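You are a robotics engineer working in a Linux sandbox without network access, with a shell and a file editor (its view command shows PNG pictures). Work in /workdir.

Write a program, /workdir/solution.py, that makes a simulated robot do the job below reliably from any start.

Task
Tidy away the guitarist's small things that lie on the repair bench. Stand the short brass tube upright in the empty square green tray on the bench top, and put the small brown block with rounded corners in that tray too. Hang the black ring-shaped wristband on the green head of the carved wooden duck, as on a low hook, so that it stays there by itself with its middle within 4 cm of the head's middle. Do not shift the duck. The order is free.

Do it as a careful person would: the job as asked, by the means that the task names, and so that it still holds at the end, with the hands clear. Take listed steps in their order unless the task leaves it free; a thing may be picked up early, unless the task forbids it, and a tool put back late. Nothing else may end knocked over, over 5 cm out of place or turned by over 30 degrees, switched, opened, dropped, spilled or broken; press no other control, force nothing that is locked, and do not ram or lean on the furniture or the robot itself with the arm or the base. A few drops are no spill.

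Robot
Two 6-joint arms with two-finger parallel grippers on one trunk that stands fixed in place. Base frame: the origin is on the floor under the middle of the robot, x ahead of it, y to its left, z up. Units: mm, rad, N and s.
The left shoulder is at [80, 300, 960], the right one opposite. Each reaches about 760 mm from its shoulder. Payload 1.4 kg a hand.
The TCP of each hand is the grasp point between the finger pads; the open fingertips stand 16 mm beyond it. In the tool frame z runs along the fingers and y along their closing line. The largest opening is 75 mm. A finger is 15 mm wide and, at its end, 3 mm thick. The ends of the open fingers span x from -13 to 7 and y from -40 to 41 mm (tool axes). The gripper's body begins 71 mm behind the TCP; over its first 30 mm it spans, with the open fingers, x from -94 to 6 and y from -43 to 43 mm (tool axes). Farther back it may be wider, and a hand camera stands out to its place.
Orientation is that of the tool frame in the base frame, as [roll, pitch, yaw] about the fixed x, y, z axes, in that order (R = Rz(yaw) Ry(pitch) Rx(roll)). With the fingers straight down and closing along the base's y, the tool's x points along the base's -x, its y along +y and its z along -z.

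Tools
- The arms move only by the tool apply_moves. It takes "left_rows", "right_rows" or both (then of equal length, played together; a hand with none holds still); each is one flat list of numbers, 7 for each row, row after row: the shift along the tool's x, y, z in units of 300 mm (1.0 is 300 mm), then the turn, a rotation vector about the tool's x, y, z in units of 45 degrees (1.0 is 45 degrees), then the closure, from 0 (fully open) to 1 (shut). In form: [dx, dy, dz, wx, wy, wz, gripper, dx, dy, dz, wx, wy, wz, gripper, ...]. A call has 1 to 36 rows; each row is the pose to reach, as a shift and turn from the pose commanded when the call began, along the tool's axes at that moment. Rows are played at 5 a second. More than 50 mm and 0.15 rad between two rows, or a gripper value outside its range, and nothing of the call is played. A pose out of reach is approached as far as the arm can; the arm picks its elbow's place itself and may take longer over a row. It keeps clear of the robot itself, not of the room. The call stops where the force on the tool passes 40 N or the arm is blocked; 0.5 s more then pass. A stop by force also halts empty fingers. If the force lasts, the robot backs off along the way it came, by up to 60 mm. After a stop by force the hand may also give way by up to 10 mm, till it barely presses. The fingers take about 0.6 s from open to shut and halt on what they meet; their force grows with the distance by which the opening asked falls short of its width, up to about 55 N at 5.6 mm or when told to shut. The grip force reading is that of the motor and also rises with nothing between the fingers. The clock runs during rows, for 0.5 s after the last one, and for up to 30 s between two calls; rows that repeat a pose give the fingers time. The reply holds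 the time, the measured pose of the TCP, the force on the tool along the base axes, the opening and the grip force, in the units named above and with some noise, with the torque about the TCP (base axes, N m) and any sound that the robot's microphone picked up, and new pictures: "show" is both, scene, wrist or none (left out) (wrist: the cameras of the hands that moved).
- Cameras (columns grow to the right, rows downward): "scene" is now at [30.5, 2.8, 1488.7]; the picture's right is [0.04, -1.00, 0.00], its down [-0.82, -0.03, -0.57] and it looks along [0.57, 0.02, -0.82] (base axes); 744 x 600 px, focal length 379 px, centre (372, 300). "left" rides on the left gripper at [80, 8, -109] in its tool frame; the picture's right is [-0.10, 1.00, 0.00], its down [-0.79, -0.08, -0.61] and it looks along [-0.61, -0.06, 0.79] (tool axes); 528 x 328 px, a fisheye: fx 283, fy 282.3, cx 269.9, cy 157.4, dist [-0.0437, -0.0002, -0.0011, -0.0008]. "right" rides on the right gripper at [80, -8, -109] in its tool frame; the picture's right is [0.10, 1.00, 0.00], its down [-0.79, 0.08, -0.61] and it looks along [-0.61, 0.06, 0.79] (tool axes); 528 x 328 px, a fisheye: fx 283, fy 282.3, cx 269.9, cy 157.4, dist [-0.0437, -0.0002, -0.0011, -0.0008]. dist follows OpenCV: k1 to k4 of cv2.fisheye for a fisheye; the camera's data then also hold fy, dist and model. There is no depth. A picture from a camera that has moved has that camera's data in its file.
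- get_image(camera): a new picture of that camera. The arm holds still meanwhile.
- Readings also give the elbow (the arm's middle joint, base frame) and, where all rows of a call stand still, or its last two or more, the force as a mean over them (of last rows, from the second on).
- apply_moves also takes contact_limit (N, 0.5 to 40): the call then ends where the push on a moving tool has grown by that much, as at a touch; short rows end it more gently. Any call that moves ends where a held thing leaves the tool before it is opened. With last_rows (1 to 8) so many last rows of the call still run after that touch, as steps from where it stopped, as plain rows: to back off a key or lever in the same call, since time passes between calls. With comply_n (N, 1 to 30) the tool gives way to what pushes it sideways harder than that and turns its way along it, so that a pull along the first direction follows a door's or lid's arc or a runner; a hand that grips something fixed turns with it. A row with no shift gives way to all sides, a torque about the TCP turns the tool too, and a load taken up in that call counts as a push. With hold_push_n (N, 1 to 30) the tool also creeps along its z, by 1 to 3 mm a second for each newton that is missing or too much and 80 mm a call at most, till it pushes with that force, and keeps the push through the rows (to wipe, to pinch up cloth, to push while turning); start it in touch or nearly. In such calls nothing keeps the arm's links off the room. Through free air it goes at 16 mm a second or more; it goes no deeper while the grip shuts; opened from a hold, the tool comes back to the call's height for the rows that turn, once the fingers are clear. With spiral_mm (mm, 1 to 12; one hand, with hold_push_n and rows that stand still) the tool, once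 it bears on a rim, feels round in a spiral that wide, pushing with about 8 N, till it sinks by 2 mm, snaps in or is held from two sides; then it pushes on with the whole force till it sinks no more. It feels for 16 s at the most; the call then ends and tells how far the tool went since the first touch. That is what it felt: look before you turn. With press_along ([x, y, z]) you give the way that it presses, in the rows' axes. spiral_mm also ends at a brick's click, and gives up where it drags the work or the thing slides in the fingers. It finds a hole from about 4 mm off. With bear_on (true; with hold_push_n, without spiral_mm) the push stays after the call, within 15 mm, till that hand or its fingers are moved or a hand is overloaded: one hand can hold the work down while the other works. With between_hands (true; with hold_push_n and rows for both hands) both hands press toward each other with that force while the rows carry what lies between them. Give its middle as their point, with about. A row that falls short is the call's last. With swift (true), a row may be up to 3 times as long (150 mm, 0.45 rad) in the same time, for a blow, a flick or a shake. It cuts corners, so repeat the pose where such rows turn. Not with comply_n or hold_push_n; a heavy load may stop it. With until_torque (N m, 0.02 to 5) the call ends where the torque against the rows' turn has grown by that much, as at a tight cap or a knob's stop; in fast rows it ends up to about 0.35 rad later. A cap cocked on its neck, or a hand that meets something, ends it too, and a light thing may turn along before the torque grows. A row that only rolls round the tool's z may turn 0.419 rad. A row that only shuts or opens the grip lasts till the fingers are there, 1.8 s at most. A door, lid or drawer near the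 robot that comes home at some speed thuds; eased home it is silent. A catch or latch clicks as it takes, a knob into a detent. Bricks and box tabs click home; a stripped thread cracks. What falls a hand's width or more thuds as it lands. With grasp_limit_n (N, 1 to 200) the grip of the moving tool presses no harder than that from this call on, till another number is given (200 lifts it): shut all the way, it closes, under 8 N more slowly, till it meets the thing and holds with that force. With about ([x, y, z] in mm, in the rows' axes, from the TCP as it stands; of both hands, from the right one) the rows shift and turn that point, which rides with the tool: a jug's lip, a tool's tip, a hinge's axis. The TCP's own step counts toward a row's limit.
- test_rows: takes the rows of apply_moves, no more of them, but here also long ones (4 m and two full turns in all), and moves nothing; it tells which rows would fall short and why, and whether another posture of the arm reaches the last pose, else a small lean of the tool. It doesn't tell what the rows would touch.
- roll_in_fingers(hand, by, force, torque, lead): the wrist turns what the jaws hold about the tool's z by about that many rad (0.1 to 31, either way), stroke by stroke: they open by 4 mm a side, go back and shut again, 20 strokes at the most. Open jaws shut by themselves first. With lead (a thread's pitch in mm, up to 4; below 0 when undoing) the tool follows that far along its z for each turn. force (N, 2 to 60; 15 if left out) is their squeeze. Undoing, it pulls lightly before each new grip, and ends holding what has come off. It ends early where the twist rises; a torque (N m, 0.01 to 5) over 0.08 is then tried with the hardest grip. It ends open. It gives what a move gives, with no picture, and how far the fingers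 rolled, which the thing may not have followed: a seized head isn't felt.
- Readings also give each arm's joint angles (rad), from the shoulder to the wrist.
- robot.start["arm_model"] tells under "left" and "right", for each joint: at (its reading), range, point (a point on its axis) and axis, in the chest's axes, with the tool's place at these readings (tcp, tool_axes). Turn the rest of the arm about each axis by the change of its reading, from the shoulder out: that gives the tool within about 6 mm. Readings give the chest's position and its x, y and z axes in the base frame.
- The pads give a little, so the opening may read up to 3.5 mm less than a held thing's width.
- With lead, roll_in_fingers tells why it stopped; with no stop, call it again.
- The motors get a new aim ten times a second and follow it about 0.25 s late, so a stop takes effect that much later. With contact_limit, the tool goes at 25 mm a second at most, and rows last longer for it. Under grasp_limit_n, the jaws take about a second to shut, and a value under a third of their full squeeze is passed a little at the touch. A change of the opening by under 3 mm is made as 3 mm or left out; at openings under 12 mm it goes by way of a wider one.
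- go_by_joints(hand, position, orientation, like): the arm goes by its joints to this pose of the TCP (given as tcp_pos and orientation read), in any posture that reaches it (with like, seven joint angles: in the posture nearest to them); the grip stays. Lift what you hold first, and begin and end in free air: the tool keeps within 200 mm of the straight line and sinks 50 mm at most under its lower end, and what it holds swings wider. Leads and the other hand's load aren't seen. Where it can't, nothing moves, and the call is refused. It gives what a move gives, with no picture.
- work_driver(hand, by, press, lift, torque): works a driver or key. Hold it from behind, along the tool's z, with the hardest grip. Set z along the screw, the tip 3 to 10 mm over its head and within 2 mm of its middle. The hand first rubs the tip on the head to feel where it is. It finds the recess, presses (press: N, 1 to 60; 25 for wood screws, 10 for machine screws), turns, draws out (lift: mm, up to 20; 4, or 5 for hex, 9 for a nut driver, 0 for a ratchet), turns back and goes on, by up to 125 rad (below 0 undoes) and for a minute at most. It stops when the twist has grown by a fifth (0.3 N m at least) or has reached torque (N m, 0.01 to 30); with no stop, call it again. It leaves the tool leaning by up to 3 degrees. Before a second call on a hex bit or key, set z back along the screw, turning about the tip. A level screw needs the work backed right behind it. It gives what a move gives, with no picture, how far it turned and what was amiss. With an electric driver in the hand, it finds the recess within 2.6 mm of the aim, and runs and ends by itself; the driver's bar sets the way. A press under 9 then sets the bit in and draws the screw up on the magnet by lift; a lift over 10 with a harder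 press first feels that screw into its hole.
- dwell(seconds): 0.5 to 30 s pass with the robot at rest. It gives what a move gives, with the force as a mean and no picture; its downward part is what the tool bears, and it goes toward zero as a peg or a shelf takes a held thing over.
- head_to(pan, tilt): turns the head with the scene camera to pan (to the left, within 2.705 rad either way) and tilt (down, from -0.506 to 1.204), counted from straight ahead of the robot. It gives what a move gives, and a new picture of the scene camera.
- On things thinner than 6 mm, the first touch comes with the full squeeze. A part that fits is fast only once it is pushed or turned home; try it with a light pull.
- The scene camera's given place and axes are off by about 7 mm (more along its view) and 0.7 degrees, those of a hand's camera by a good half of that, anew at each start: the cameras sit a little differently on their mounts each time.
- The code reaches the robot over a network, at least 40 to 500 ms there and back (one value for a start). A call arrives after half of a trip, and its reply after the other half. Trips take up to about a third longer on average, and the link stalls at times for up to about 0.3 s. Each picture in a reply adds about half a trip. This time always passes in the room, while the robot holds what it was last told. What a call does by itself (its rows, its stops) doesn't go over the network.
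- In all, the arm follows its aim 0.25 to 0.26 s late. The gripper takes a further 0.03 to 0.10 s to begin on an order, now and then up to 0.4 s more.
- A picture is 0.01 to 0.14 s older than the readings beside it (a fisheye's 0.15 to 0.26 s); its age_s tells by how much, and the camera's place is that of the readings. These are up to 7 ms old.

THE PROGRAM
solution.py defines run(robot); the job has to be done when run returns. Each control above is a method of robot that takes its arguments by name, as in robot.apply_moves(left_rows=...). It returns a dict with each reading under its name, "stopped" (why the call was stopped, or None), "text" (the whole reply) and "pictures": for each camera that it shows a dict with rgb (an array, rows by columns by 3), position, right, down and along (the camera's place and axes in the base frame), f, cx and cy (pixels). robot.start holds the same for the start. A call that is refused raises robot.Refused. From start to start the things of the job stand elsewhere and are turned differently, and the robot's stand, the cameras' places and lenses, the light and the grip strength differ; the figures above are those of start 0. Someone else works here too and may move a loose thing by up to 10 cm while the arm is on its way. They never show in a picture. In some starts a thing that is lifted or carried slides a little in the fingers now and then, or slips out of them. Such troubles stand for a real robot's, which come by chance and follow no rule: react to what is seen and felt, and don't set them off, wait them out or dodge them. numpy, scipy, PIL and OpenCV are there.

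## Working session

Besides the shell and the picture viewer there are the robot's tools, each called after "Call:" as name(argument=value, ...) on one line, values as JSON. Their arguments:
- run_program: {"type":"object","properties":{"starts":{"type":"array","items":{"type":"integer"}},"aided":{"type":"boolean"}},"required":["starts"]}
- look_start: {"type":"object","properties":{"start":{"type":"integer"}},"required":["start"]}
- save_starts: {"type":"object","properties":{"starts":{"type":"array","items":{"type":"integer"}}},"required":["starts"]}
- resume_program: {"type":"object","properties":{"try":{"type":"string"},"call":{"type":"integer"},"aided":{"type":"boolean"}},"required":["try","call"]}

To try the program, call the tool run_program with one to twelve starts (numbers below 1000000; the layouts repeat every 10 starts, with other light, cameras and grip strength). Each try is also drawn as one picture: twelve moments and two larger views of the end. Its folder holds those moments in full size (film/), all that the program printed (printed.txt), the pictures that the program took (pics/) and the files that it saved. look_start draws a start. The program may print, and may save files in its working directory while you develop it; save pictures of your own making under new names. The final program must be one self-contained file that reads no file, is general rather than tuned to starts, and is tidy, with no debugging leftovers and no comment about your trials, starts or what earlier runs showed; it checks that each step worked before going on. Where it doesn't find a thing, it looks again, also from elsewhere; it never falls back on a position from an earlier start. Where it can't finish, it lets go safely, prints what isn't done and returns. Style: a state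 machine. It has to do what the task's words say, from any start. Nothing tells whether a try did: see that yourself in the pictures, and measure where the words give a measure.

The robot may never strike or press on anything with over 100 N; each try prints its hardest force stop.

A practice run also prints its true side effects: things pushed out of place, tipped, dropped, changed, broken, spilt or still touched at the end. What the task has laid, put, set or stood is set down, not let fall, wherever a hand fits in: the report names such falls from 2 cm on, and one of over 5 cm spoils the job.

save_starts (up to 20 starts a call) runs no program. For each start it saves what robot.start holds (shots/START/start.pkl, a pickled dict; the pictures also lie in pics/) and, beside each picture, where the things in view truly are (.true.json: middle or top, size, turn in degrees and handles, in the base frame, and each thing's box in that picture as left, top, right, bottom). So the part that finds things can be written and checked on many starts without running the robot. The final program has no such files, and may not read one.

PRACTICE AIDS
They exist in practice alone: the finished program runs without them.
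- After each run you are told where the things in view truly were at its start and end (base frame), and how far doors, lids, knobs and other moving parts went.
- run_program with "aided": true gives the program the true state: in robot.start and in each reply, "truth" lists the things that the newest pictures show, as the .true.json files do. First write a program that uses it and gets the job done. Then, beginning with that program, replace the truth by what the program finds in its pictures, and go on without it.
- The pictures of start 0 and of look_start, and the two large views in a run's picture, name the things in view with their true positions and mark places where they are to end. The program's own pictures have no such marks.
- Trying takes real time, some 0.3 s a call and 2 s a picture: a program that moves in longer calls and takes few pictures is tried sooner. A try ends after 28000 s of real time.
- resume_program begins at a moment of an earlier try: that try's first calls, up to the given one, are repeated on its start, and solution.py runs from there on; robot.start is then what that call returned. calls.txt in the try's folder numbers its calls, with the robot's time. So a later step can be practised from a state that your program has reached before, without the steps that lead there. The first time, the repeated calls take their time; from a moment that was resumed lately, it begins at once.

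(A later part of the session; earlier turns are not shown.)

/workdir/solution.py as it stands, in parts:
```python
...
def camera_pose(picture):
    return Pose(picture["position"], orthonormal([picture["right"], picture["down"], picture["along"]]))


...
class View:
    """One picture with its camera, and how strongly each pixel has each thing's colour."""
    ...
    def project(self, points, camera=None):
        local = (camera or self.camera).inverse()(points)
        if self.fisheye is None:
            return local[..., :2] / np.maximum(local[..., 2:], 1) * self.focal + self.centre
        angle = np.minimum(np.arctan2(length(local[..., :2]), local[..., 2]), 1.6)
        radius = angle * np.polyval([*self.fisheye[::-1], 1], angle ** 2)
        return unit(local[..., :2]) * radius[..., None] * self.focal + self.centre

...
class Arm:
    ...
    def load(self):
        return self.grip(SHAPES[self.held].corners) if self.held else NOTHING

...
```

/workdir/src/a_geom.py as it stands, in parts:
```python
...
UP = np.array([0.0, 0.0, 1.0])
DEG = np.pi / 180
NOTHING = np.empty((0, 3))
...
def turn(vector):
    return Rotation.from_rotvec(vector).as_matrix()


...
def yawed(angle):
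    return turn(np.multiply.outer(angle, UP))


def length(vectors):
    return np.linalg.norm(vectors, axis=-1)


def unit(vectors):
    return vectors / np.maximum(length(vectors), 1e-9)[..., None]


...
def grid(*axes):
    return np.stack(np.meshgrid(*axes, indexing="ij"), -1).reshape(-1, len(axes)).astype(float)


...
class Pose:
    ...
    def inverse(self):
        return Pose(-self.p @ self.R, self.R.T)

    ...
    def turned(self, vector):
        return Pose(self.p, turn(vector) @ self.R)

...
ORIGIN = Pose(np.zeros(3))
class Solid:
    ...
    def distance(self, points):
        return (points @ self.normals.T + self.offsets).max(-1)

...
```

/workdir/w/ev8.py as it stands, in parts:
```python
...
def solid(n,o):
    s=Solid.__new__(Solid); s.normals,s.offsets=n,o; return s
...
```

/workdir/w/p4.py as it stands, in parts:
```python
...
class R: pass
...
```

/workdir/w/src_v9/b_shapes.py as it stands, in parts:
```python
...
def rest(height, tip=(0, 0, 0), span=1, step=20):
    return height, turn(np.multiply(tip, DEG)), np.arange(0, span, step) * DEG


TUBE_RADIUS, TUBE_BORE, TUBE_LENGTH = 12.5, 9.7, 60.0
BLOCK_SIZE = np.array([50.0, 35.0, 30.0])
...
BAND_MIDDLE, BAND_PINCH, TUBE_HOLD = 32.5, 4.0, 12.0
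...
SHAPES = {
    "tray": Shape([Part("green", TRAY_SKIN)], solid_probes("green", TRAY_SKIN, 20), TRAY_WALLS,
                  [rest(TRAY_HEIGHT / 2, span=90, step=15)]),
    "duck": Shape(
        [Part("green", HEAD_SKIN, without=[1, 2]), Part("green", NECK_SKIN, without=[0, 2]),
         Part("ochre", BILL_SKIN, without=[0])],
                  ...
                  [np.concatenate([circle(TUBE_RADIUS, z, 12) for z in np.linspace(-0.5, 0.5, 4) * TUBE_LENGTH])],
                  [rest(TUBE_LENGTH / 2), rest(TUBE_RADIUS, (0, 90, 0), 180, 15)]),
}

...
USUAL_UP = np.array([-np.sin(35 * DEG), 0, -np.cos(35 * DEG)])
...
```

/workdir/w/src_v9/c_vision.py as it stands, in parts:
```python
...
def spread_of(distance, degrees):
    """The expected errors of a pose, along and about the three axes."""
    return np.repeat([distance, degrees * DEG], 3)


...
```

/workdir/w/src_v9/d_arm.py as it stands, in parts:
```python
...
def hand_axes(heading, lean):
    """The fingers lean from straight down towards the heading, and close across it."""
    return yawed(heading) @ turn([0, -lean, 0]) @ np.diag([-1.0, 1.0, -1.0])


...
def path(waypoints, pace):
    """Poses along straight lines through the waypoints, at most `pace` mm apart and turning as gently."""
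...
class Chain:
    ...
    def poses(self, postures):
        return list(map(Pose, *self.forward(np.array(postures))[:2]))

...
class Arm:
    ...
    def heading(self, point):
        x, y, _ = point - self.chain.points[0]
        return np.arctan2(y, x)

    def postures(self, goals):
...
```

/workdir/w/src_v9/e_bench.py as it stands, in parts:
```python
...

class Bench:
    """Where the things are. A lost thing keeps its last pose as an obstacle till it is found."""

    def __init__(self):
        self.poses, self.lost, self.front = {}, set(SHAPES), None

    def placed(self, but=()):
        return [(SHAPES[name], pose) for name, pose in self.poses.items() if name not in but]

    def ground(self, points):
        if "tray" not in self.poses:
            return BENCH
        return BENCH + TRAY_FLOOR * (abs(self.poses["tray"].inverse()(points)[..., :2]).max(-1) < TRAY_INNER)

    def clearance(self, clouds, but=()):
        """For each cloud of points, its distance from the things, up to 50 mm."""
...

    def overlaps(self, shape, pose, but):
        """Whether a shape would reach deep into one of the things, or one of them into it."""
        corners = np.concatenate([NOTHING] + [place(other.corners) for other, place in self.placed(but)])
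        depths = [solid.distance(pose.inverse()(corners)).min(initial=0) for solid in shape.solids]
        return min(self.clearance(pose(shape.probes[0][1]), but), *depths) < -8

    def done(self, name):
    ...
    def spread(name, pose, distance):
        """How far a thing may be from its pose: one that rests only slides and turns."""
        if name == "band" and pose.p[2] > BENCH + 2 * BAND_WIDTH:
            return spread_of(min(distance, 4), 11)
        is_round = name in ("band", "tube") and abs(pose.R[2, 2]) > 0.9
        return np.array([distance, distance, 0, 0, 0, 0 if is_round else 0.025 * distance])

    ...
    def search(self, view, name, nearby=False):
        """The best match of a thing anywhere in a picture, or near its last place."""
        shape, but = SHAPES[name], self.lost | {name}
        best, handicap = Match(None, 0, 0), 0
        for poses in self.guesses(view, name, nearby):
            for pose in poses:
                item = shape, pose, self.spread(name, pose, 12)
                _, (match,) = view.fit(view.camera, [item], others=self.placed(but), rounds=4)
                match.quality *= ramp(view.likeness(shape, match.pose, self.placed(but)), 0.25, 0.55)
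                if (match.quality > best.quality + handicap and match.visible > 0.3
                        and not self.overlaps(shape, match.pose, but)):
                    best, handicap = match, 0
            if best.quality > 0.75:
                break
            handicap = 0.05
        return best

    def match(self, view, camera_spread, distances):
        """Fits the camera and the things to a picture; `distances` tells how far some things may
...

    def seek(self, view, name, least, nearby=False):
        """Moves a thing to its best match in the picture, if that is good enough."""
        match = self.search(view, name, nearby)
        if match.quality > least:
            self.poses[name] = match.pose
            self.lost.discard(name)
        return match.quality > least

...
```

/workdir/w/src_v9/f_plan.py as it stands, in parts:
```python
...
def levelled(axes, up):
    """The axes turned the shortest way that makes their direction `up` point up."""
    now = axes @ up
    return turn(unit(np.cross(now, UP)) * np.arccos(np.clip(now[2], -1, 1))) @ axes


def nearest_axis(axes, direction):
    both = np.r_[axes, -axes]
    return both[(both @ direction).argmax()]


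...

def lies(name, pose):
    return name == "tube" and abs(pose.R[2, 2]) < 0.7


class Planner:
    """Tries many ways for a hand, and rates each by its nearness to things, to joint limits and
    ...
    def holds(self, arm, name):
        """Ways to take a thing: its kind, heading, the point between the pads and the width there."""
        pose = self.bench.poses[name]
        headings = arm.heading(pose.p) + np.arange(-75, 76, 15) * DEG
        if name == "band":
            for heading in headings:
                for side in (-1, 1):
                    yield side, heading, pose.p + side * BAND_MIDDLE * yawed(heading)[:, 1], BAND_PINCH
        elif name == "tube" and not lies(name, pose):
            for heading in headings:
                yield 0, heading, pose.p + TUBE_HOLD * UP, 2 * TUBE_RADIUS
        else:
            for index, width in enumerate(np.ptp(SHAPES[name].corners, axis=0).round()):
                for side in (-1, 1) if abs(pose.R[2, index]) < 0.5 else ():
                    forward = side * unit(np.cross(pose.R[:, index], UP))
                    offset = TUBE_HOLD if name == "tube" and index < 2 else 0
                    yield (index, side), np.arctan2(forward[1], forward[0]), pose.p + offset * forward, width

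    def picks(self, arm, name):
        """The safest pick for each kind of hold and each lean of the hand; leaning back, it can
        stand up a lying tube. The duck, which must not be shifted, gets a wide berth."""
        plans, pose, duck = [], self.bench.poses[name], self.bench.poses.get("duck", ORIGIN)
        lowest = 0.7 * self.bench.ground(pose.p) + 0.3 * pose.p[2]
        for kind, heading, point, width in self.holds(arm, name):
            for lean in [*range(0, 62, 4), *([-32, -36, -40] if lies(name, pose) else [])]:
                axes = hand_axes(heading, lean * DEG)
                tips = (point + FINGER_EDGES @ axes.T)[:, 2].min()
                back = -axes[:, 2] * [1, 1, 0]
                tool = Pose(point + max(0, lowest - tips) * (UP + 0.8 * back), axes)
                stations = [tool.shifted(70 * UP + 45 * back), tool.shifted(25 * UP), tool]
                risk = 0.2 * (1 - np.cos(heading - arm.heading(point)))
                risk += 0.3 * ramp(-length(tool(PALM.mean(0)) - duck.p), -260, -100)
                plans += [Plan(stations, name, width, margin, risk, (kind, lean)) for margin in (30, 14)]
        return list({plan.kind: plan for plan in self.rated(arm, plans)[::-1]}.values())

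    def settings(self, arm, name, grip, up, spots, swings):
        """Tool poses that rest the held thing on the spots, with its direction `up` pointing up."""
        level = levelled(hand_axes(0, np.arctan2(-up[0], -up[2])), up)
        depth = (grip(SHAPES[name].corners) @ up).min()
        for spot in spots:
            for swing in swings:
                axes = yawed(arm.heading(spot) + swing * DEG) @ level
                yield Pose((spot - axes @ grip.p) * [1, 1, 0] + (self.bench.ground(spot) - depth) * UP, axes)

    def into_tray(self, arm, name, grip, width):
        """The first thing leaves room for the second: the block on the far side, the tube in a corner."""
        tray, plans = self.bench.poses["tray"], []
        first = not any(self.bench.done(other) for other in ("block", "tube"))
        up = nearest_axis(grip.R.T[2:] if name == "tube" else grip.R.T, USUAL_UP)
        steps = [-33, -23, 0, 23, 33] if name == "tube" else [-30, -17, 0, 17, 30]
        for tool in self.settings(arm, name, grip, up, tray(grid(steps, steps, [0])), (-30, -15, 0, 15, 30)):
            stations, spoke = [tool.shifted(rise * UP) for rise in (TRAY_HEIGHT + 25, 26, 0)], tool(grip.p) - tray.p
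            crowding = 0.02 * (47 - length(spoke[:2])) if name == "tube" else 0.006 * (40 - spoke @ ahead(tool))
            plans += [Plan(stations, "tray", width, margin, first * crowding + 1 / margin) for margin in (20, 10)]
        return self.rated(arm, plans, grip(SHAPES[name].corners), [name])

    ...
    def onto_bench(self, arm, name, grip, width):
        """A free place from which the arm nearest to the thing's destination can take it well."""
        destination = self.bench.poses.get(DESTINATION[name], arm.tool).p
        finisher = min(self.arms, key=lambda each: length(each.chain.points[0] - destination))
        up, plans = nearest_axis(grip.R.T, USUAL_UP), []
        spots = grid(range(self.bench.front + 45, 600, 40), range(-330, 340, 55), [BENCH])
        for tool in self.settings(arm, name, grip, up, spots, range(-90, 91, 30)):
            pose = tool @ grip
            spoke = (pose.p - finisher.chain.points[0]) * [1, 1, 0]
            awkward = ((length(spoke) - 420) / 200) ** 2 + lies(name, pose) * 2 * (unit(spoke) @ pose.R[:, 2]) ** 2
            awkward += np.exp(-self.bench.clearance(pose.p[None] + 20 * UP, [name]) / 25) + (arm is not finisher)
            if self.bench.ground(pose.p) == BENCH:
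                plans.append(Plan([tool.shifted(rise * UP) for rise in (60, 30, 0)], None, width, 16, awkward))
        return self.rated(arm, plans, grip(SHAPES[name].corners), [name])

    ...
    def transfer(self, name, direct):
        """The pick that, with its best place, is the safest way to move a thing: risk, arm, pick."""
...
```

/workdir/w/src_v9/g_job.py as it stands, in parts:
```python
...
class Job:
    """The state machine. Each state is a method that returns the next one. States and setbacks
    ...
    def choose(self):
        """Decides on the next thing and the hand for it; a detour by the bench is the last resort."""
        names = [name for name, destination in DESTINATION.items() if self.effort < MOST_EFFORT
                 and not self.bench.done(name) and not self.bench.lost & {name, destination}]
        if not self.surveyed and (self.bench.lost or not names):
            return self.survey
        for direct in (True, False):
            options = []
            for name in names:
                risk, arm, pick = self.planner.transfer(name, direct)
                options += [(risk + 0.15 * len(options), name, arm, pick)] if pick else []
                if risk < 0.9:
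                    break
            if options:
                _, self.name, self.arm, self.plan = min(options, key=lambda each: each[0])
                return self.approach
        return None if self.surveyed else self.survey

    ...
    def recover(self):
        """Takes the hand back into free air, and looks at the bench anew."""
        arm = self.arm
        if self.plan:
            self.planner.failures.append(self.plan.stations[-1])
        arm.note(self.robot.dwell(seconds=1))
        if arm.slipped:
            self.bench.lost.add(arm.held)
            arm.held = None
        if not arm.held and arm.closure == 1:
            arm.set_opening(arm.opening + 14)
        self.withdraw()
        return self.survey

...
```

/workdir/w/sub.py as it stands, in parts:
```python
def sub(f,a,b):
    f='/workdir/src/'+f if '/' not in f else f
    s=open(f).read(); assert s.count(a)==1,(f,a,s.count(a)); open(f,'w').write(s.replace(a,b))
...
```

```bash
cd /workdir && python - <<'E'
import cv2,numpy as np,json
import solution as S
d='runs/036_start91/pics/'
def crop(n,p,h=45,sc=3.5):
    j=json.load(open(d+n+'.json')); im=cv2.imread(d+n+'.png'); j['rgb']=im[...,::-1]
    v=S.View(j,S.camera_pose(j)); u,w=v.project(np.array(p,float))
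    t=cv2.getRectSubPix(im,(2*h,2*h),(float(u),float(w))); t=cv2.resize(t,(350,350),interpolation=cv2.INTER_CUBIC)
    if 'scene' not in n: t=t[::-1,::-1].copy()
    cv2.putText(t,n,(4,20),0,0.6,(0,255,255),2); return t
p=(590,-80,870)
ims=[crop('007_scene',p),crop('030_right',(540,-60,900),150),crop('038_scene',p),crop('046_right',p,70),crop('062_right',p,70),crop('070_left',p,90),crop('079_right',p,90),crop('081_right',p,110)]
cv2.imwrite('w/s91.png',np.vstack([np.hstack(ims[:4]),np.hstack(ims[4:])]))
E
```

```text
(no output)
```

View /workdir/w/s91.png

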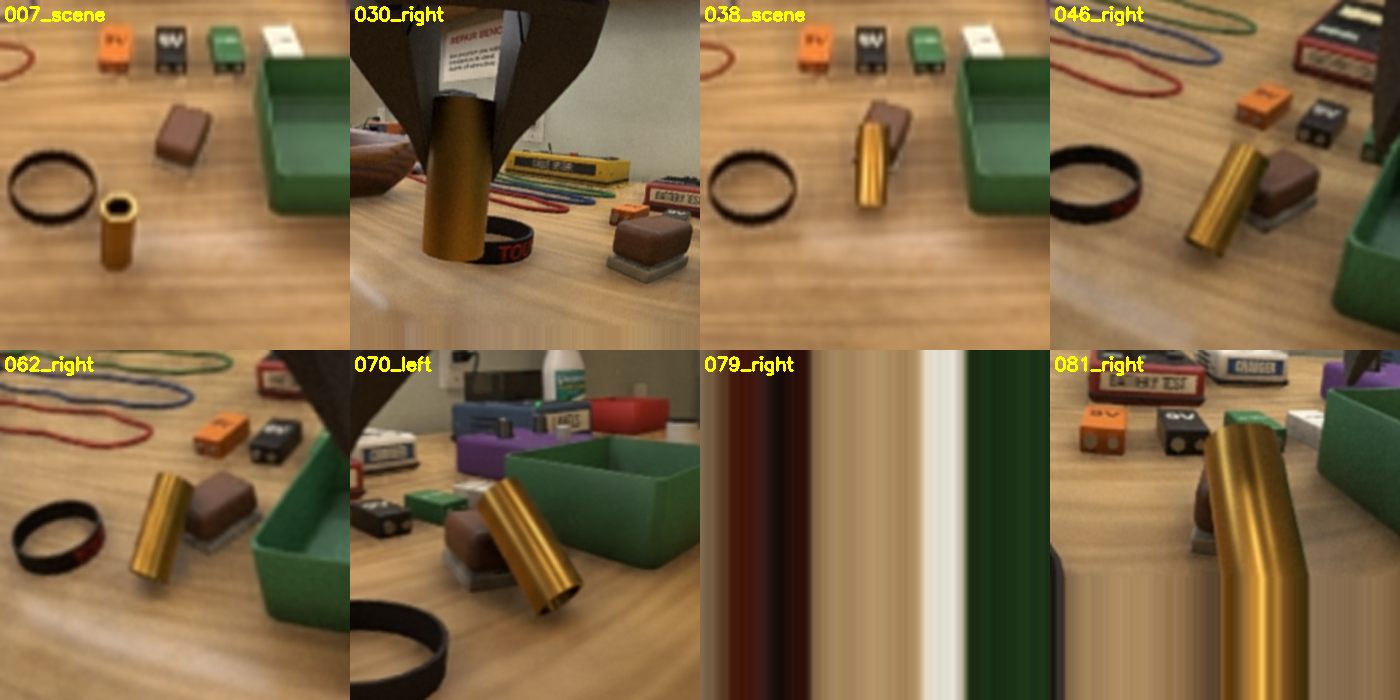

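```bash
cd /workdir && cat w/force.py w/fitlib.py w/dev.py w/sum.py w/ev8.py; ls runs | tail -80 | tr '\n' ' '; du -sh runs; awk '{printf "%s:%s:%s ", $1,$2,substr($4,1,1)}' runs/036_start92/calls.txt | cut -c1-1300;  ls runs/036_start92/pics | grep png | tr '\n' ' '
```

```text
# forced slips (dev): FORCE = {name: path length in mm from the grasp}
_play=Arm.play; FS={'way':0,'done':set()}; _rng=np.random.default_rng(int(time.time()))
FORCE={n:_rng.uniform(*r) for n,r in FORCE.items()}
def play(s,aims,**o):
    if not s.held: FS['way']=0
    elif s.held in FORCE and s.held not in FS['done']:
        ways=FS['way']+np.cumsum(length(np.diff([s.aim.p]+[a.p for a in aims],axis=0))); FS['way']=ways[-1]
        if ways[-1]>FORCE[s.held]:
            FS['done'].add(s.held); k=int(np.argmax(ways>FORCE[s.held]))+1
            _play(s,aims[:k]); say('FORCED DROP',s.held,s.tool(s.grip.p))
            s.robot.apply_moves(**{s.side+'_rows':[0,0,0,0,0,0,1-(s.opening+10)/75]*4}); s.robot.apply_moves(**{s.side+'_rows':[0,0,0,0,0,0,1]*8})
            aims=[s.aim]
    return _play(s,aims,**o)
Arm.play=play
def draw(view,rgb,items,camera=None,scale=1,others=True):
    camera=camera or view.camera
    im=cv2.resize(np.ascontiguousarray(rgb[...,::-1]),None,fx=scale,fy=scale,interpolation=cv2.INTER_CUBIC)
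    for i,(shape,pose) in enumerate(items):
        for col,X,n in view.outline(shape,pose,camera):
            hid=view.hidden(pose(X),camera,items[:i]+items[i+1:])
            for (u,v),h in zip((view.project(pose(X),camera)+.5)*scale-.5,hid):
                if 0<=u<im.shape[1]-2 and 0<=v<im.shape[0]-2: im[int(round(v)):int(round(v))+(scale>1)+1,int(round(u))]=(255,0,255) if h else (255,255,0)
    return im
NAMES={'brass slide':'tube','green tested tray':'tray','felt waxing block':'block','wristband':'band','carved duck':'duck'}
def truth(things):
    out={}
    for t in things:
        if t['name'] in NAMES and 'centre' in t:
            n=NAMES[t['name']]; P=Pose(t['centre'],yawed(t['yaw']*DEG))
            if n=='duck': P=Pose(P([-49.2,0,HEAD_HEIGHT-68]),P.R)
            out[n]=P
    return out
def tool_of(rep,side): return Pose(rep[side+'_tcp_pos'],rpy(rep[side+'_orientation']))
import pickle,json,sys,time,glob
for _f in sorted(glob.glob('/workdir/src/[a-z]_*.py'))+['/workdir/w/fitlib.py']: exec(compile(open(_f).read(),_f,'exec'))
np.set_printoptions(precision=1,suppress=True,linewidth=170)
def rpy(o): return Rotation.from_euler('xyz',o).as_matrix()
import sys,glob,re
for d in sorted(glob.glob(f'/workdir/runs/{sys.argv[1]}_*'),key=lambda d:int(d.split('start')[1])):
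    L=open(d+'/log.txt').read().split('\n'); print('==',d.split('/')[-1],[l for l in L if ' END ' in l][0][:90].strip())
    for l in L:
        if re.search('TROUBLE|STOP|SOUND|PUT_BACK|ABANDON|CUT| None risk',l): print('   ',l[:130])
# best false match of a thing (its true place is excluded) in the explore views: ev8.py name RUNPREFIX...
exec(open('/workdir/w/snap.py').read().split("if __name__")[0])
from multiprocessing import Pool
name=sys.argv[1]; jobs=[]
def solid(n,o):
    s=Solid.__new__(Solid); s.normals,s.offsets=n,o; return s
for d in sorted(sum([glob.glob(f'runs/{a}*') for a in sys.argv[2:]],[])):
    seen=set()
    for i,s in enumerate(load(d)):
        key=s['pic'].get('dist') is None
        if s['kind']=='explore' and name in s['after'] and key not in seen and not s['held']: seen.add(key); jobs.append((d,i,s))
def one(k):
    d,i,s=jobs[k]; v=mkview(s,True); v.screens+=[(solid(n,o),P(p)) for n,o,p in s['screens']]
    b=Bench(); b.poses={n:P(p) for n,p in s['after'].items()}; b.lost=set(); b.front=int(b.poses['tray'].p[0]-200)
    good=b.search(v,name); e=99 if good.pose is None else length(good.pose.p-b.poses[name].p)
    b.poses['decoy']=b.poses.pop(name); SHAPES['decoy']=Shape([],[],[SHAPES[name].corners*1.3])
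    m=b.search(v,name); del SHAPES['decoy']
    return m.quality,f"{d[-2:]}#{i} {m.quality:.2f} {m.pose.p.round() if m.pose else ''} {m.pose.R[2].round() if m.pose else ''}",good.quality*(e<8)
with Pool(2) as pool: R=pool.map(one,range(len(jobs)),1)
print(len(R),'true',np.sort([r[2] for r in R])[:5]*100,'false',[r[1] for r in sorted(R)[::-1][:4]])
019_start44 019_start45 019_start46 019_start47 019_start48 019_start49 020_start40 020_start44 020_start46 020_start49 021_start49 022_start49 023_start43 023_start45 023_start47 023_start48 024_start50 024_start51 024_start52 024_start53 025_start30 025_start31 025_start35 026_start41 026_start44 026_start46 027_start40 027_start42 027_start45 027_start49 028_start42 029_start42 030_start42 031_start42 032_start40 032_start42 032_start43 032_start47 033_start54 033_start55 033_start56 033_start57 033_start58 033_start59 033_start60 033_start61 033_start62 033_start63 034_start54 034_start64 034_start65 034_start66 034_start67 034_start68 034_start69 034_start70 034_start71 034_start72 035_start73 035_start74 035_start75 035_start76 035_start77 035_start78 035_start79 035_start80 035_start81 035_start82 036_start83 036_start84 036_start85 036_start86 036_start87 036_start88 036_start89 036_start90 036_start91 036_start92 036_start93 036_start94 5.5G	runs
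1:2.3:a 2:5.4:a 3:7.7:a 4:10.8:a 5:12.1:h 6:20.0:a 7:21.1:a 8:24.9:a 9:25.8:a 10:32.0:a 11:34.6:a 12:35.5:a 13:38.1:a 14:39.0:a 15:41.3:d 16:43.2:a 17:47.9:a 18:49.1:h 19:55.1:a 20:59.8:a 21:60.7:a 22:63.0:a 23:64.0:a 24:66.5:a 25:67.7:a 26:68.6:a 27:70.6:a 28:71.5:a 29:74.9:a 30:76.2:a 31:77.1:a 32:79.3:a 33:81.8:a 34:82.9:a 35:83.8:a 36:86.4:a 37:87.5:a 38:88.6:a 39:89.5:a 40:91.5:a 41:92.9:a 42:94.8:a 43:96.1:a 44:97.8:a 45:98.8:a 46:101.8:a 47:103.5:a 48:106.2:a 49:107.2:a 50:109.3:a 51:110.2:a 52:113.0:a 53:113.9:a 54:115.9:a 55:117.0:a 56:117.9:a 57:121.3:a 58:122.6:a 59:123.7:a 60:124.6:a 61:126.8:a 62:128.6:d 63:130.7:a 64:132.7:a 65:138.4:a 66:139.6:h 67:144.7:a 68:145.8:a 69:149.5:a 70:150.4:a 71:155.7:a 72:158.8:a 73:159.7:a 74:162.2:a 75:163.1:a 76:165.9:a 77:166.8:a 78:168.8:a 79:169.7:a 80:173.0:a 81:174.4:a 82:175.3:a 83:179.8:a 84:181.0:a 85:181.9:a 86:183.8:a 87:184.9:a 88:185.9:a 89:187.8:a 90:189.4:a 91:190.5:a 92:192.2:a 93:193.7:a 94:194.8:a 95:199.2:a 96:202.9:a 97:205.0:a 98:210.6:a 99:211.5:a 100:213.9:a 101:214.8:a 102:217.6:a 103:218.5:a 104:220.7:a 105:221.8:a 106:222.7:a 107:225.5:a 108:226.8:a 109:227.9:a 110:228.9:a 111:231.0:a 112:234.4:a 113:235.3:a 114:237.0:a 115:238.2:a 116:239.1:a 117:241.3:a 118:242.4:a 119:243.5:a 120:244.5:a 121:246.4:a 122:
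000_left.png 000_right.png 000_scene.png 007_scene.png 012_right.png 017_right.png 017_scene.png 019_right.png 019_scene.png 024_scene.png 028_right.png 028_scene.png 030_right.png 030_scene.png 033_right.png 033_scene.png 035_right.png 035_scene.png 038_right.png 038_scene.png 043_right.png 043_scene.png 047_right.png 047_scene.png 054_right.png 054_scene.png 059_right.png 059_scene.png 061_right.png 061_scene.png 063_right.png 063_scene.png 066_right.png 066_scene.png 070_right.png 070_scene.png 077_scene.png 082_left.png 086_left.png 086_scene.png 088_left.png 088_scene.png 090_left.png 090_scene.png 092_left.png 092_scene.png 095_left.png 095_scene.png 098_left.png 098_scene.png 101_left.png 101_scene.png 107_left.png 107_scene.png 113_right.png 113_scene.png 115_right.png 115_scene.png 117_right.png 117_scene.png 120_right.png 120_scene.png 124_right.png 124_scene.png 127_right.png 127_scene.png 130_right.png 130_scene.png 134_right.png 134_scene.png 140_right.png 140_scene.png 145_right.png 145_scene.png 147_right.png 147_scene.png 151_right.png 151_scene.png 153_right.png 153_scene.png 156_right.png 156_scene.png 158_right.png 158_scene.png 161_right.png 161_scene.png 165_right.png 165_scene.png 169_right.png 169_scene.png 171_right.png 171_scene.png 178_right.png 178_scene.png 181_scene.png 
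```

View /workdir/runs/036_start92/film.png

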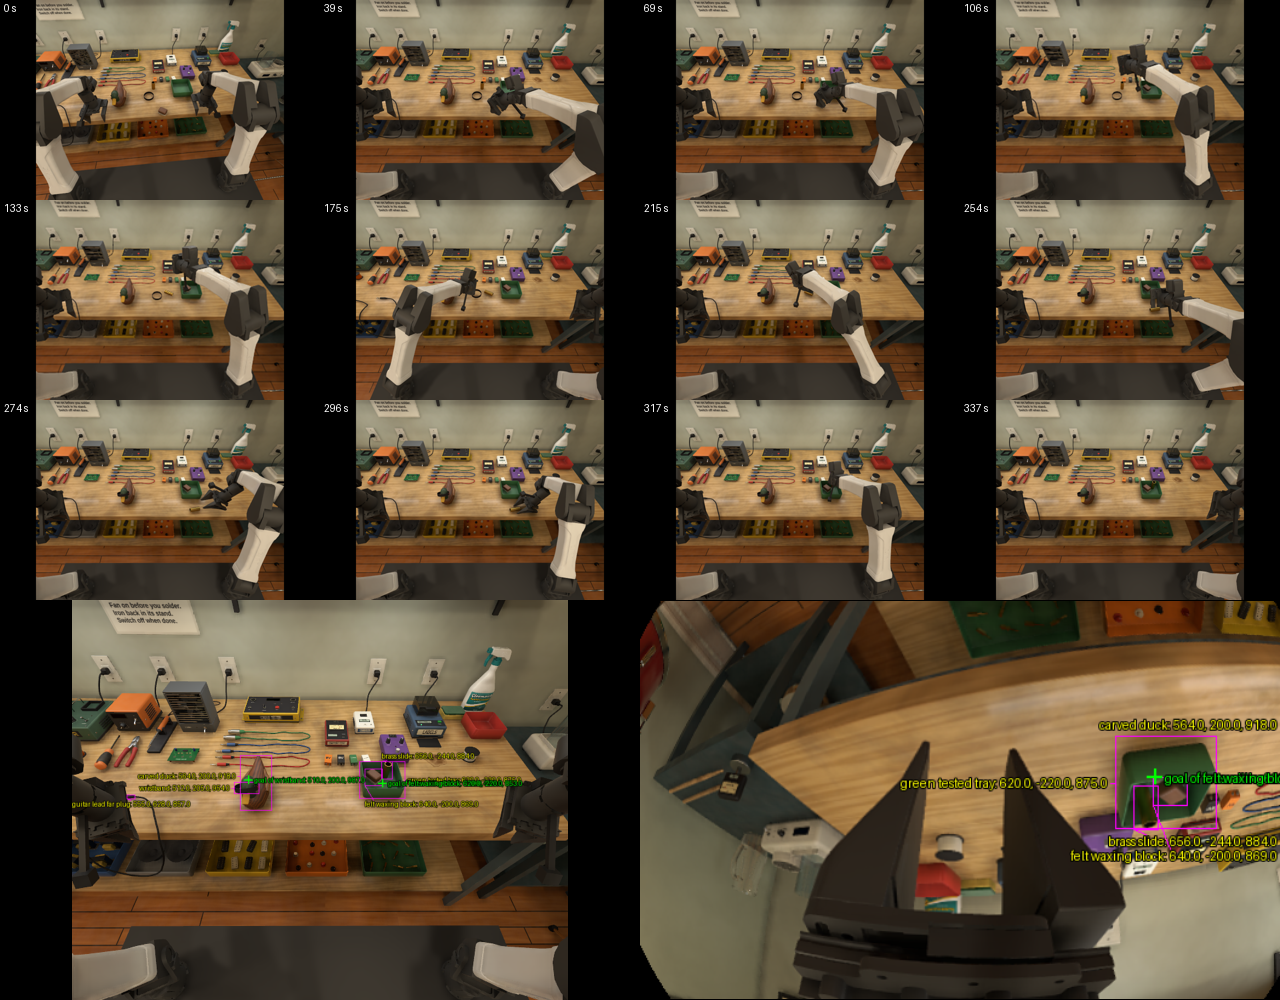

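```bash
cd /workdir && grep -l "tube slipped" runs/*/printed.txt | while read f; do d=$(dirname $f); echo $d $(grep -c "FORCED DROP tube" $d/log.txt 2>/dev/null); done; python - <<'E'
import json,glob
f=sorted(glob.glob('shots/*/pics/*scene*.true.json'))[0]
j=json.load(open(f)); L=j if isinstance(j,list) else j.get('things',j)
for t in L:
    if t['name'] in('brass slide','felt waxing block'): print(t)
E
grep -h "END" runs/02[5-9]*/log.txt runs/03[0-2]*/log.txt | sed 's/.*\((.tube.*\)/\1/' | head -30
```

```text
runs/019_start46 0
runs/023_start43 1
runs/023_start45 1
runs/023_start47 1
runs/023_start48 1
runs/026_start41 2
runs/026_start44 2
runs/026_start46 1
runs/027_start42 1
runs/027_start45 1
runs/027_start49 1
runs/032_start40 1
runs/032_start42 1
runs/032_start43 1
runs/032_start47 1
runs/033_start54 0
runs/036_start91
runs/036_start92
{'name': 'brass slide', 'centre': [654.0, -57.0, 880.0], 'size': [25.0, 25.0, 60.0], 'yaw': -162.0, 'tilt': 0, 'foot_top_z': [850.0, 910.0], 'box': [403, 210, 417, 238]}
{'name': 'felt waxing block', 'centre': [452.0, -204.0, 865.0], 'size': [50.0, 35.0, 30.0], 'yaw': 136.0, 'tilt': 0, 'foot_top_z': [850.0, 880.0], 'box': [469, 290, 500, 320]}
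('tube', [588.0, -292.0, 884.0], 0)]
('tube', [648.0, -244.0, 884.0], 0)]
('tube', [601.0, -243.0, 884.0], 0)]
('tube', [612.0, 129.0, 862.0], 90)]
('tube', [620.0, -243.0, 884.0], 180)]
  536 END effort 177 {'block': True, 'tube': False, 'band': True} []
('tube', [589.0, -364.0, 884.0], 0)]
('tube', [470.0, -272.0, 862.0], 90)]
('tube', [571.0, -252.0, 884.0], 0)]
('tube', [631.0, -214.0, 884.0], 0)]
('tube', [653.0, -294.0, 884.0], 0)]
('tube', [606.0, -196.0, 884.0], 180)]
('tube', [650.0, -122.0, 866.0], 90)]
('tube', [607.0, -241.0, 884.0], 0)]
```

```bash
cd /workdir && for d in runs/019_start46 runs/033_start54; do echo == $d; n=$(grep -n "tube slipped" $d/log.txt | head -1 | cut -d: -f1); sed -n "$((n-7)),$((n+2))p" $d/log.txt | cut -c1-190; sed -n "$n,\$p" $d/log.txt | grep "search tube" | head -3; grep END $d/log.txt | cut -c1-260;  c=$(sed -n "$((n-7)),$((n+2))p" $d/log.txt | grep -o "STOP c[0-9]*" | head -1 | tr -dc 0-9); [ -n "$c" ] && awk -v c=$c '$1>=c-2 && $1<=c+1' $d/moves.txt; done
```

```text
== runs/019_start46
  166 CARRY c95
  170     grip [8.4 0.  5.2] SAME q0.09/0.7 w21.7 at [ 590.6 -221.6  962.7] tilt1 ([590.0, -222.0, 942.0], 3)
  170   look#46 c98 d[ 1.  -0.7  2.1] 0.2 tray:0.84/0.4 band:0.91/1.0 block:0.47/0.5  tray@[ 617.6 -219.7  875. ] e[-2.4  0.3  0. ] 0.1s
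  170   watch#47 c98  tray:0.92/0.7 duck:0.74/1.0 band:0.55/1.0 block:0.61/0.8  0.1s
  175   TROUBLE Trouble('the right hand does not get to its place')
  175 RECOVER c101
  181 STOP c104 stopped in row 2 (right hand): the held thing left the tool; the commanded pose is now the measured one
  181   TROUBLE Trouble('the tube slipped out of the fingers')
  181 RECOVER c104
  184 SURVEY c106
  190     search tube 0.51/0.3 [ 574.2 -246.5  865.5] up[-1.  0.  0.]
  253     search tube 0.12/0.7 [ 561.5 -223.2  883. ] up[0. 0. 1.]
  253 END effort 70 {'block': True, 'tube': False, 'band': True} [('tray', [618.0, -220.0, 875.0], 0), ('duck', [558.0, 202.0, 918.0], 0), ('band', [507.0, 196.0, 953.0], 32), ('block', [639.0, -221.0, 869.0], 0), ('tube', [599.0, -248.0, 866.0], 90)]
103 179 r 6 cmd [-2.  -5.6 96.9] at [601.7, -223.3, 958.2] F [-0.7, 0.3, -3.3] w 21.7
104 181 r 2 cmd [3.1 5.6 5.7] at [606.9, -219.9, 967.3] F [0.0, -0.1, -0.3] w 0.0
== runs/033_start54
  148 GRASP c55
  152 LIFT c56
  155     grip [ 8.   0.  10.1] SAME q0.55/0.7 w24.2 at [569.7 -76.9 904.6] tilt0 
  155   look#30 c58 d[0.2 0.3 1.6] 0.2 tray:0.85/0.3 duck:0.61/0.8 band:0.85/0.9 block:0.86/0.3  0.1s
  155   watch#31 c58  duck:0.71/1.0 band:0.46/0.9 block:0.60/0.4  0.1s
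  155 CARRY c58
  158 STOP c59 stopped in row 4 (right hand): the held thing left the tool; the commanded pose is now the measured one
  158   TROUBLE Trouble('the tube slipped out of the fingers')
  158 RECOVER c59
  162 SURVEY c61
  171     search tube 0.70/1.0 [684.6 -99.1 862.5] up[-1.  0.  0.]
  196 END effort 38 {'block': False, 'tube': False, 'band': False} []
57 154 r 3 cmd [ 0.3  0.2 19. ] at [574.7, -63.4, 916.8] F [-3.4, -1.6, -1.6] w 24.2
58 155 r 1 cmd [0. 0. 0.] at [574.7, -63.4, 916.7] F [-4.0, -1.1, 0.0] w 24.2
59 158 r 4 cmd [-11.1  -4.8  65.7] at [573.8, -62.4, 973.9] F [-1.9, 0.0, -0.4] w 0.0
```

```bash
cd /workdir && python - <<'E'
import sys; sys.path.insert(0,'w')
from sub import sub
sub('src/b_shapes.py','''                  [rest(TUBE_LENGTH / 2), rest(TUBE_RADIUS, (0, 90, 0), 180, 15)]),
''','''                  [rest(TUBE_LENGTH / 2), rest(TUBE_RADIUS, (0, 90, 0), 180, 15),
                   rest(32, (0, 35, 0), 360), rest(26, (0, 60, 0), 360)]),
''')
sub('src/e_bench.py','''class Bench:
    """Where the things are. A lost thing keeps its last pose as an obstacle till it is found."""

    def __init__(self):
        self.poses, self.lost, self.front = {}, set(SHAPES), None
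''','''def toppled(name, pose):
    """The angle by which a thing has fallen over, if it is the tube."""
    return np.arccos(abs(pose.R[2, 2])) if name == "tube" and abs(pose.R[2, 2]) < 0.95 else 0


def leans(name, pose):
    return 0 < toppled(name, pose) < 84 * DEG


class Bench:
    """Where the things are. A lost thing keeps its last pose as an obstacle till it is found;
    `dropped` is where a thing last slipped out of the fingers."""

    def __init__(self):
        self.poses, self.lost, self.front, self.dropped = {}, set(SHAPES), None, ORIGIN
''')
sub('src/e_bench.py','''    def overlaps(self, shape, pose, but):
        """Whether a shape would reach deep into one of the things, or one of them into it."""
        corners = np.concatenate([NOTHING] + [place(other.corners) for other, place in self.placed(but)])
        depths = [solid.distance(pose.inverse()(corners)).min(initial=0) for solid in shape.solids]
        return min(self.clearance(pose(shape.probes[0][1]), but), *depths) < -8
''','''    def possible(self, name, pose):
        """A thing cannot reach deep into another one, or lean on nothing."""
        shape, but = SHAPES[name], self.lost | {name}
        if leans(name, pose) and self.clearance(pose(shape.corners), [name]) > 12:
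            return False
        corners = np.concatenate([NOTHING] + [place(other.corners) for other, place in self.placed(but)])
        depths = [solid.distance(pose.inverse()(corners)).min(initial=0) for solid in shape.solids]
        return min(self.clearance(pose(shape.probes[0][1]), but), *depths) > -8
''')
sub('src/e_bench.py','''                if (match.quality > best.quality + handicap and match.visible > 0.3
                        and not self.overlaps(shape, match.pose, but)):
''','''                if match.quality > best.quality + handicap and match.visible > 0.3 and self.possible(name, match.pose):
''')
sub('src/e_bench.py','''        """How far a thing may be from its pose: one that rests only slides and turns."""
''','''        """How far a thing may be from its pose: one that rests flat only slides and turns."""
''')
sub('src/e_bench.py','''        is_round = name in''','''        if leans(name, pose):
            return spread_of(distance, 1.4 * distance) * [1, 1, 0.25, 1, 1, 1]
        is_round = name in''')
sub('src/e_bench.py','''        if match.quality > least:
            self.poses[name] = match.pose
            self.lost.discard(name)
''','''        if match.quality > least:
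            self.poses[name] = self.topmost(match.pose) if name == "tube" else match.pose
            self.lost.discard(name)
''')
sub('src/e_bench.py','''    def seek(self, view''','''    def topmost(self, pose):
        """Makes the tube's z point to its top. The ends look alike, but it topples away from its foot."""
        before = self.poses.get("tube", self.dropped)
        topward = pose.p - before.p + 200 * before.R[:, 2] + 1000 * UP
        return pose if topward @ pose.R[:, 2] > 0 else pose.turned(np.pi * pose.R[:, 1])

    def seek(self, view''')
sub('src/f_plan.py','''def lies(name, pose):
    return name == "tube" and abs(pose.R[2, 2]) < 0.7


''','')
sub('src/f_plan.py','''        elif name == "tube" and not lies(name, pose):
            for heading in headings:
                yield 0, heading, pose.p + TUBE_HOLD * UP, 2 * TUBE_RADIUS
        else:
            for index, width in enumerate(np.ptp(SHAPES[name].corners, axis=0).round()):
                for side in (-1, 1) if abs(pose.R[2, index]) < 0.5 else ():
                    forward = side * unit(np.cross(pose.R[:, index], UP))
                    offset = TUBE_HOLD if name == "tube" and index < 2 else 0
                    yield (index, side), np.arctan2(forward[1], forward[0]), pose.p + offset * forward, width
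''','''        elif name == "block":
            for index, width in enumerate(BLOCK_SIZE):
                for side in (-1, 1) if abs(pose.R[2, index]) < 0.5 else ():
                    yield (index, side), bearing(pose.R[:, index]) + side * 90 * DEG, pose.p, width
        elif toppled(name, pose):
            top = pose.R[:, 2]
            for swing, offset in grid((0, 180), (TUBE_HOLD, 0, -TUBE_HOLD)):
                yield (swing, offset), bearing(top) + swing * DEG, pose.p + offset * top, 2 * TUBE_RADIUS
            for swing in () if leans(name, pose) else (-90, 90):
                yield swing, bearing(top) + swing * DEG, pose.p, TUBE_LENGTH
        else:
            for heading in headings:
                yield 0, heading, pose.p + TUBE_HOLD * UP, 2 * TUBE_RADIUS
''')
sub('src/f_plan.py','''        stand up a lying tube.''','''        stand up a toppled tube.''')
sub('src/f_plan.py','''        for kind, heading, point, width in self.holds(arm, name):
            for lean in [*range(0, 62, 4), *([-32, -36, -40] if lies(name, pose) else [])]:
''','''        backward = [lean for lean in range(-40, 0, 4) if 20 < lean + toppled(name, pose) / DEG < 60]
        for kind, heading, point, width in self.holds(arm, name):
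            for lean in [*backward, *range(0, 62, 4)]:
''')
sub('src/f_plan.py','''        up = nearest_axis(grip.R.T[2:] if name == "tube" else grip.R.T, USUAL_UP)
''','''        up = grip.R[:, 2] if name == "tube" else nearest_axis(grip.R.T, USUAL_UP)
''')
sub('src/f_plan.py','''        up, plans = nearest_axis(grip.R.T, USUAL_UP), []
''','''        on_its_head = name == "tube" and grip.R[:, 2] @ USUAL_UP < 0
        up, plans = nearest_axis(grip.R.T[:2] if on_its_head else grip.R.T, USUAL_UP), []
''')
sub('src/f_plan.py','''            awkward = ((length(spoke) - 420) / 200) ** 2 + lies(name, pose) * 2 * (unit(spoke) @ pose.R[:, 2]) ** 2
''','''            awkward = ((length(spoke) - 420) / 200) ** 2 + toppled(name, pose) * (unit(spoke) @ pose.R[:, 2]) ** 2
''')
sub('src/a_geom.py','''def length(vectors):''','''def bearing(vector):
    return np.arctan2(vector[1], vector[0])


def length(vectors):''')
sub('src/d_arm.py','''        x, y, _ = point - self.chain.points[0]
        return np.arctan2(y, x)
''','''        return bearing(point - self.chain.points[0])
''')
sub('src/g_job.py','''            self.bench.lost.add(arm.held)
            arm.held = None
''','''            self.bench.lost.add(arm.held)
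            self.bench.dropped, arm.held = arm.tool @ arm.grip, None
''')
sub('src/g_job.py','''        if not self.surveyed and (self.bench.lost or not names):
            return self.survey
''','''        if not self.surveyed and (self.bench.lost or not names):
            return self.survey
        names.sort(key=lambda name: not leans(name, self.bench.poses[name]))
''')
sub('src/g_job.py','''        """Decides on the next thing and the hand for it; a detour by the bench is the last resort."""
''','''        """Decides on the next thing and the hand for it. What leans goes before what it leans on,
        and a detour by the bench is the last resort."""
''')
E
awk 'length>120{print FILENAME": "FNR}' src/*.py; cat w/p4.py | head -30
```

```text
# offline: routes of the loads in the 10 layouts
exec(open('w/dev.py').read())
class R: pass
for s in [int(a) for a in sys.argv[1:]]:
    r=R(); r.start=pickle.load(open(f'shots/{s}/start.pkl','rb')); job=Job(r)
    log=pickle.load(open(f'runs/004_start{s if s>4 else s+10}/log.pkl','rb')); T=truth([l[4] for l in log if l[0]=='head'][0]['truth'])
    b=job.bench; b.poses=T; b.lost=set(); b.front=422
    for n in (['tube','block','band'] if s==1 else DESTINATION):
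        risk,arm,p=job.planner.transfer(n,True)
        if p is None: print(n,'NONE'); continue
        t0=time.time(); w=job.planner.route(arm,p.stations[0]); e=[int(x.p[2]-BENCH) for x in w]
        t=p.stations[-1]; g=t.inverse()@T[n]; pl=job.planner.places(arm,n,g,p.width,True)[0]; del T[n]
        a0=arm.angles; arm.angles=arm.postures([t.shifted(30*UP)])[0][0]; arm.held,arm.grip,arm.opening=n,g,p.width
        t0=time.time(); w=job.planner.route(arm,pl.stations[0])
        print(s,n,f'{time.time()-t0:.1f}s',' '.join(f'{x(g.p)[0]:.0f}:{x(arm.load)[:,2].min()-BENCH:.0f}' for x in w),'room',min(b.clearance(x(np.r_[arm.load,HAND_BODY])) for x in path(w,5)).round(),'| empty',min(e),max(e))
        T[n]=pl.stations[-1]@g; arm.held=None; arm.angles=a0; arm.opening=75
```

```bash
cd /workdir && cat > w/p6.py <<'E'
# offline: direct picks of a lying tube by direction of its top
exec(open('w/dev.py').read())
from multiprocessing import Pool
class R: pass
r=R(); r.start=pickle.load(open('shots/1/start.pkl','rb'))
def one(a):
    (x,y),tilt=a
    job=Job(r); b=job.bench; b.lost=set(); b.front=422
    b.poses={'tray':Pose([620,-220,875]),'duck':Pose([514,200,965.3]),'band':Pose([580,10,857]),'block':Pose([640,-219,868])}
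    out=[]; t0=time.time()
    for yaw in range(-180,180,30):
        b.poses['tube']=Pose([x,y,850+30*np.cos(tilt*DEG)+12.5*np.sin(tilt*DEG)],yawed(yaw*DEG)@turn([0,tilt*DEG,0]))
        risk,arm,p=job.planner.transfer('tube',True)
        out.append('     -  ' if p is None else f'{arm.side[0]}{risk:4.1f}/{p.kind[0][1]:2.0f}')
    return f'{x} {y:5d} {tilt} '+' '.join(out)+f' {(time.time()-t0)/12:.1f}s'
print(' '*12+' '.join(f'{y:8d}' for y in range(-180,180,30)))
with Pool(2) as p:
    for l in p.imap(one,[(xy,90) for xy in [(467,-330),(467,-220),(467,-110),(507,-55),(547,-330),(590,-90),(680,-90)]]+[((560,-80),t) for t in (35,60)]): print(l,flush=True)
E
python w/p6.py
```

```text
                -180     -150     -120      -90      -60      -30        0       30       60       90      120      150
467  -330 90      -        -   r 0.8/12      -        -        -        -        -        -   r 0.9/12 r 0.9/12      -   12.9s
467  -220 90      -        -   r 1.2/12 r 0.8/12      -        -        -        -        -        -   r 0.8/12      -   12.9s
467  -110 90      -        -        -   r 0.8/12      -        -        -        -        -        -        -   r 1.0/12 12.4s
507   -55 90      -        -        -        -        -        -        -        -        -        -        -   r 1.0/12 8.3s
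547  -330 90      -        -   r 0.9/12      -        -        -        -        -        -        -        -        -   4.6s
590   -90 90      -        -        -        -        -        -        -        -        -        -        -        -   2.4s
680   -90 90      -        -        -        -        -        -        -        -        -        -        -        -   0.6s
560   -80 35 r 0.7/12 r 0.7/12 r 0.9/12      -        -        -   r 0.9/12 r 0.8/12      -        -        -   r 0.8/12 5.0s
560   -80 60      -        -        -        -        -        -        -        -        -        -        -   r 1.2/12 3.9s
```

```bash
cd /workdir && python - <<'E'
import sys; sys.path.insert(0,'w')
from sub import sub
sub('src/f_plan.py','''        level = levelled(hand_axes(0, np.arctan2(-up[0], -up[2])), up)
        depth = (grip(SHAPES[name].corners) @ up).min()
        for spot in spots:
''','''        level = levelled(hand_axes(0, np.arctan2(-up[0], -up[2])), up)
        depth = (grip(SHAPES[name].corners) @ up).min()
        for spot in spots if up @ USUAL_UP > np.cos(50 * DEG) else ():
''')
E
cat > w/p7.py <<'E'
exec(open('w/dev.py').read())
from multiprocessing import Pool
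class R: pass
r=R(); r.start=pickle.load(open('shots/1/start.pkl','rb'))
A=[-150,-140,-130,-120,-110,-100,-90,-80,80,90,100,110,120,130,140,150]
def one(a):
    d,h=a
    job=Job(r); b=job.bench; b.lost=set(); b.front=422; sh=job.arms[0].chain.points[0]; x,y,_=sh+d*yawed(h*DEG)[:,0]
    b.poses={'tray':Pose([620,-220,875]),'duck':Pose([514,200,965.3]),'band':Pose([580,10,857]),'block':Pose([640,-219,868])}
    out=[]; t0=time.time()
    for yaw in A:
        b.poses['tube']=Pose([x,y,862.5],yawed((yaw+h)*DEG)@turn([0,90*DEG,0]))
        risk,arm,p=job.planner.transfer('tube',True)
        out.append('   -' if p is None else f'{risk:4.1f}')
    return f'{d} {x:4.0f} {y:5.0f} '+' '.join(out)+f' {(time.time()-t0)/16:.1f}s'
print(' '*15+' '.join(f'{y:4d}' for y in A))
with Pool(2) as p:
    for l in p.imap(one,[(d,-8) for d in (340,370,400,430,460,490)]+[(d,30) for d in (400,430,460,490)]): print(l,flush=True)
E
python w/p7.py
```

```text
               -150 -140 -130 -120 -110 -100  -90  -80   80   90  100  110  120  130  140  150
340  397  -347    -    -  0.9  0.9  0.8  0.8  0.8  1.0  1.0  0.8  0.8  0.8  0.9  0.9    -    - 3.4s
370  426  -352    -    -  1.0  0.9  0.8  0.8  0.9    -    -  0.9  0.8  0.8  0.9  1.0    -    - 3.0s
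400  456  -356    -    -  1.1  0.9  0.8  0.8  1.0    -    -  1.0  0.8  0.8  0.9  1.1    -    - 2.8s
430  486  -360    -    -  1.2  0.9  0.8  0.8    -    -    -    -  0.9  0.8  0.9  1.2    -    - 2.3s
460  516  -364    -    -    -  0.9  0.8  0.9    -    -    -    -  1.4    -  1.0    -    -    - 1.5s
490  545  -368    -    -    -  0.9  0.8    -    -    -    -    -    -    -    -    -    -    - 1.1s
400  406  -100    -    -  1.1  0.9  0.8  0.8  1.0    -    -  1.0  0.8  0.8  0.9  1.1    -    - 2.6s
430  432   -85    -    -  1.2  0.9  0.8  0.8    -    -    -    -  0.8  0.8  0.9  1.2    -    - 2.2s
460  458   -70    -    -    -  0.9  0.9    -    -    -    -    -  1.0  0.9  0.9    -    -    - 1.7s
490  484   -55    -    -    -  1.0  1.1    -    -    -    -    -    -  0.9  0.9    -    -    - 1.4s
```

```bash
cd /workdir && python - <<'E'
import sys; sys.path.insert(0,'w')
from sub import sub
sub('src/f_plan.py','''            awkward = ((length(spoke) - 420) / 200) ** 2 + toppled(name, pose) * (unit(spoke) @ pose.R[:, 2]) ** 2
''','''            askew = unit(spoke) @ pose.R[:, 2] - np.cos(112 * DEG)
            awkward = ((length(spoke) - 410) / 200) ** 2 + 3 * toppled(name, pose) * askew ** 2
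''')
sub('src/f_plan.py','''        """A free place from which the arm nearest to the thing's destination can take it well."""
''','''        """A free place from which the arm nearest to the thing's destination can take it well; a
        lying tube is turned across that arm."""
''')
E
diff <(cat w/src_v9/[a-z]_*.py) <(cat src/[a-z]_*.py) | grep -c '^[<>]'; awk 'length>120{print FILENAME": "FNR}' src/*.py; echo "LIMIT=1500" > w/f_a.py; w/mk.sh w/f_a.py w/log.py && python -c "import ast;ast.parse(open('solution.py').read())" && echo built
```

```text
94
built
```

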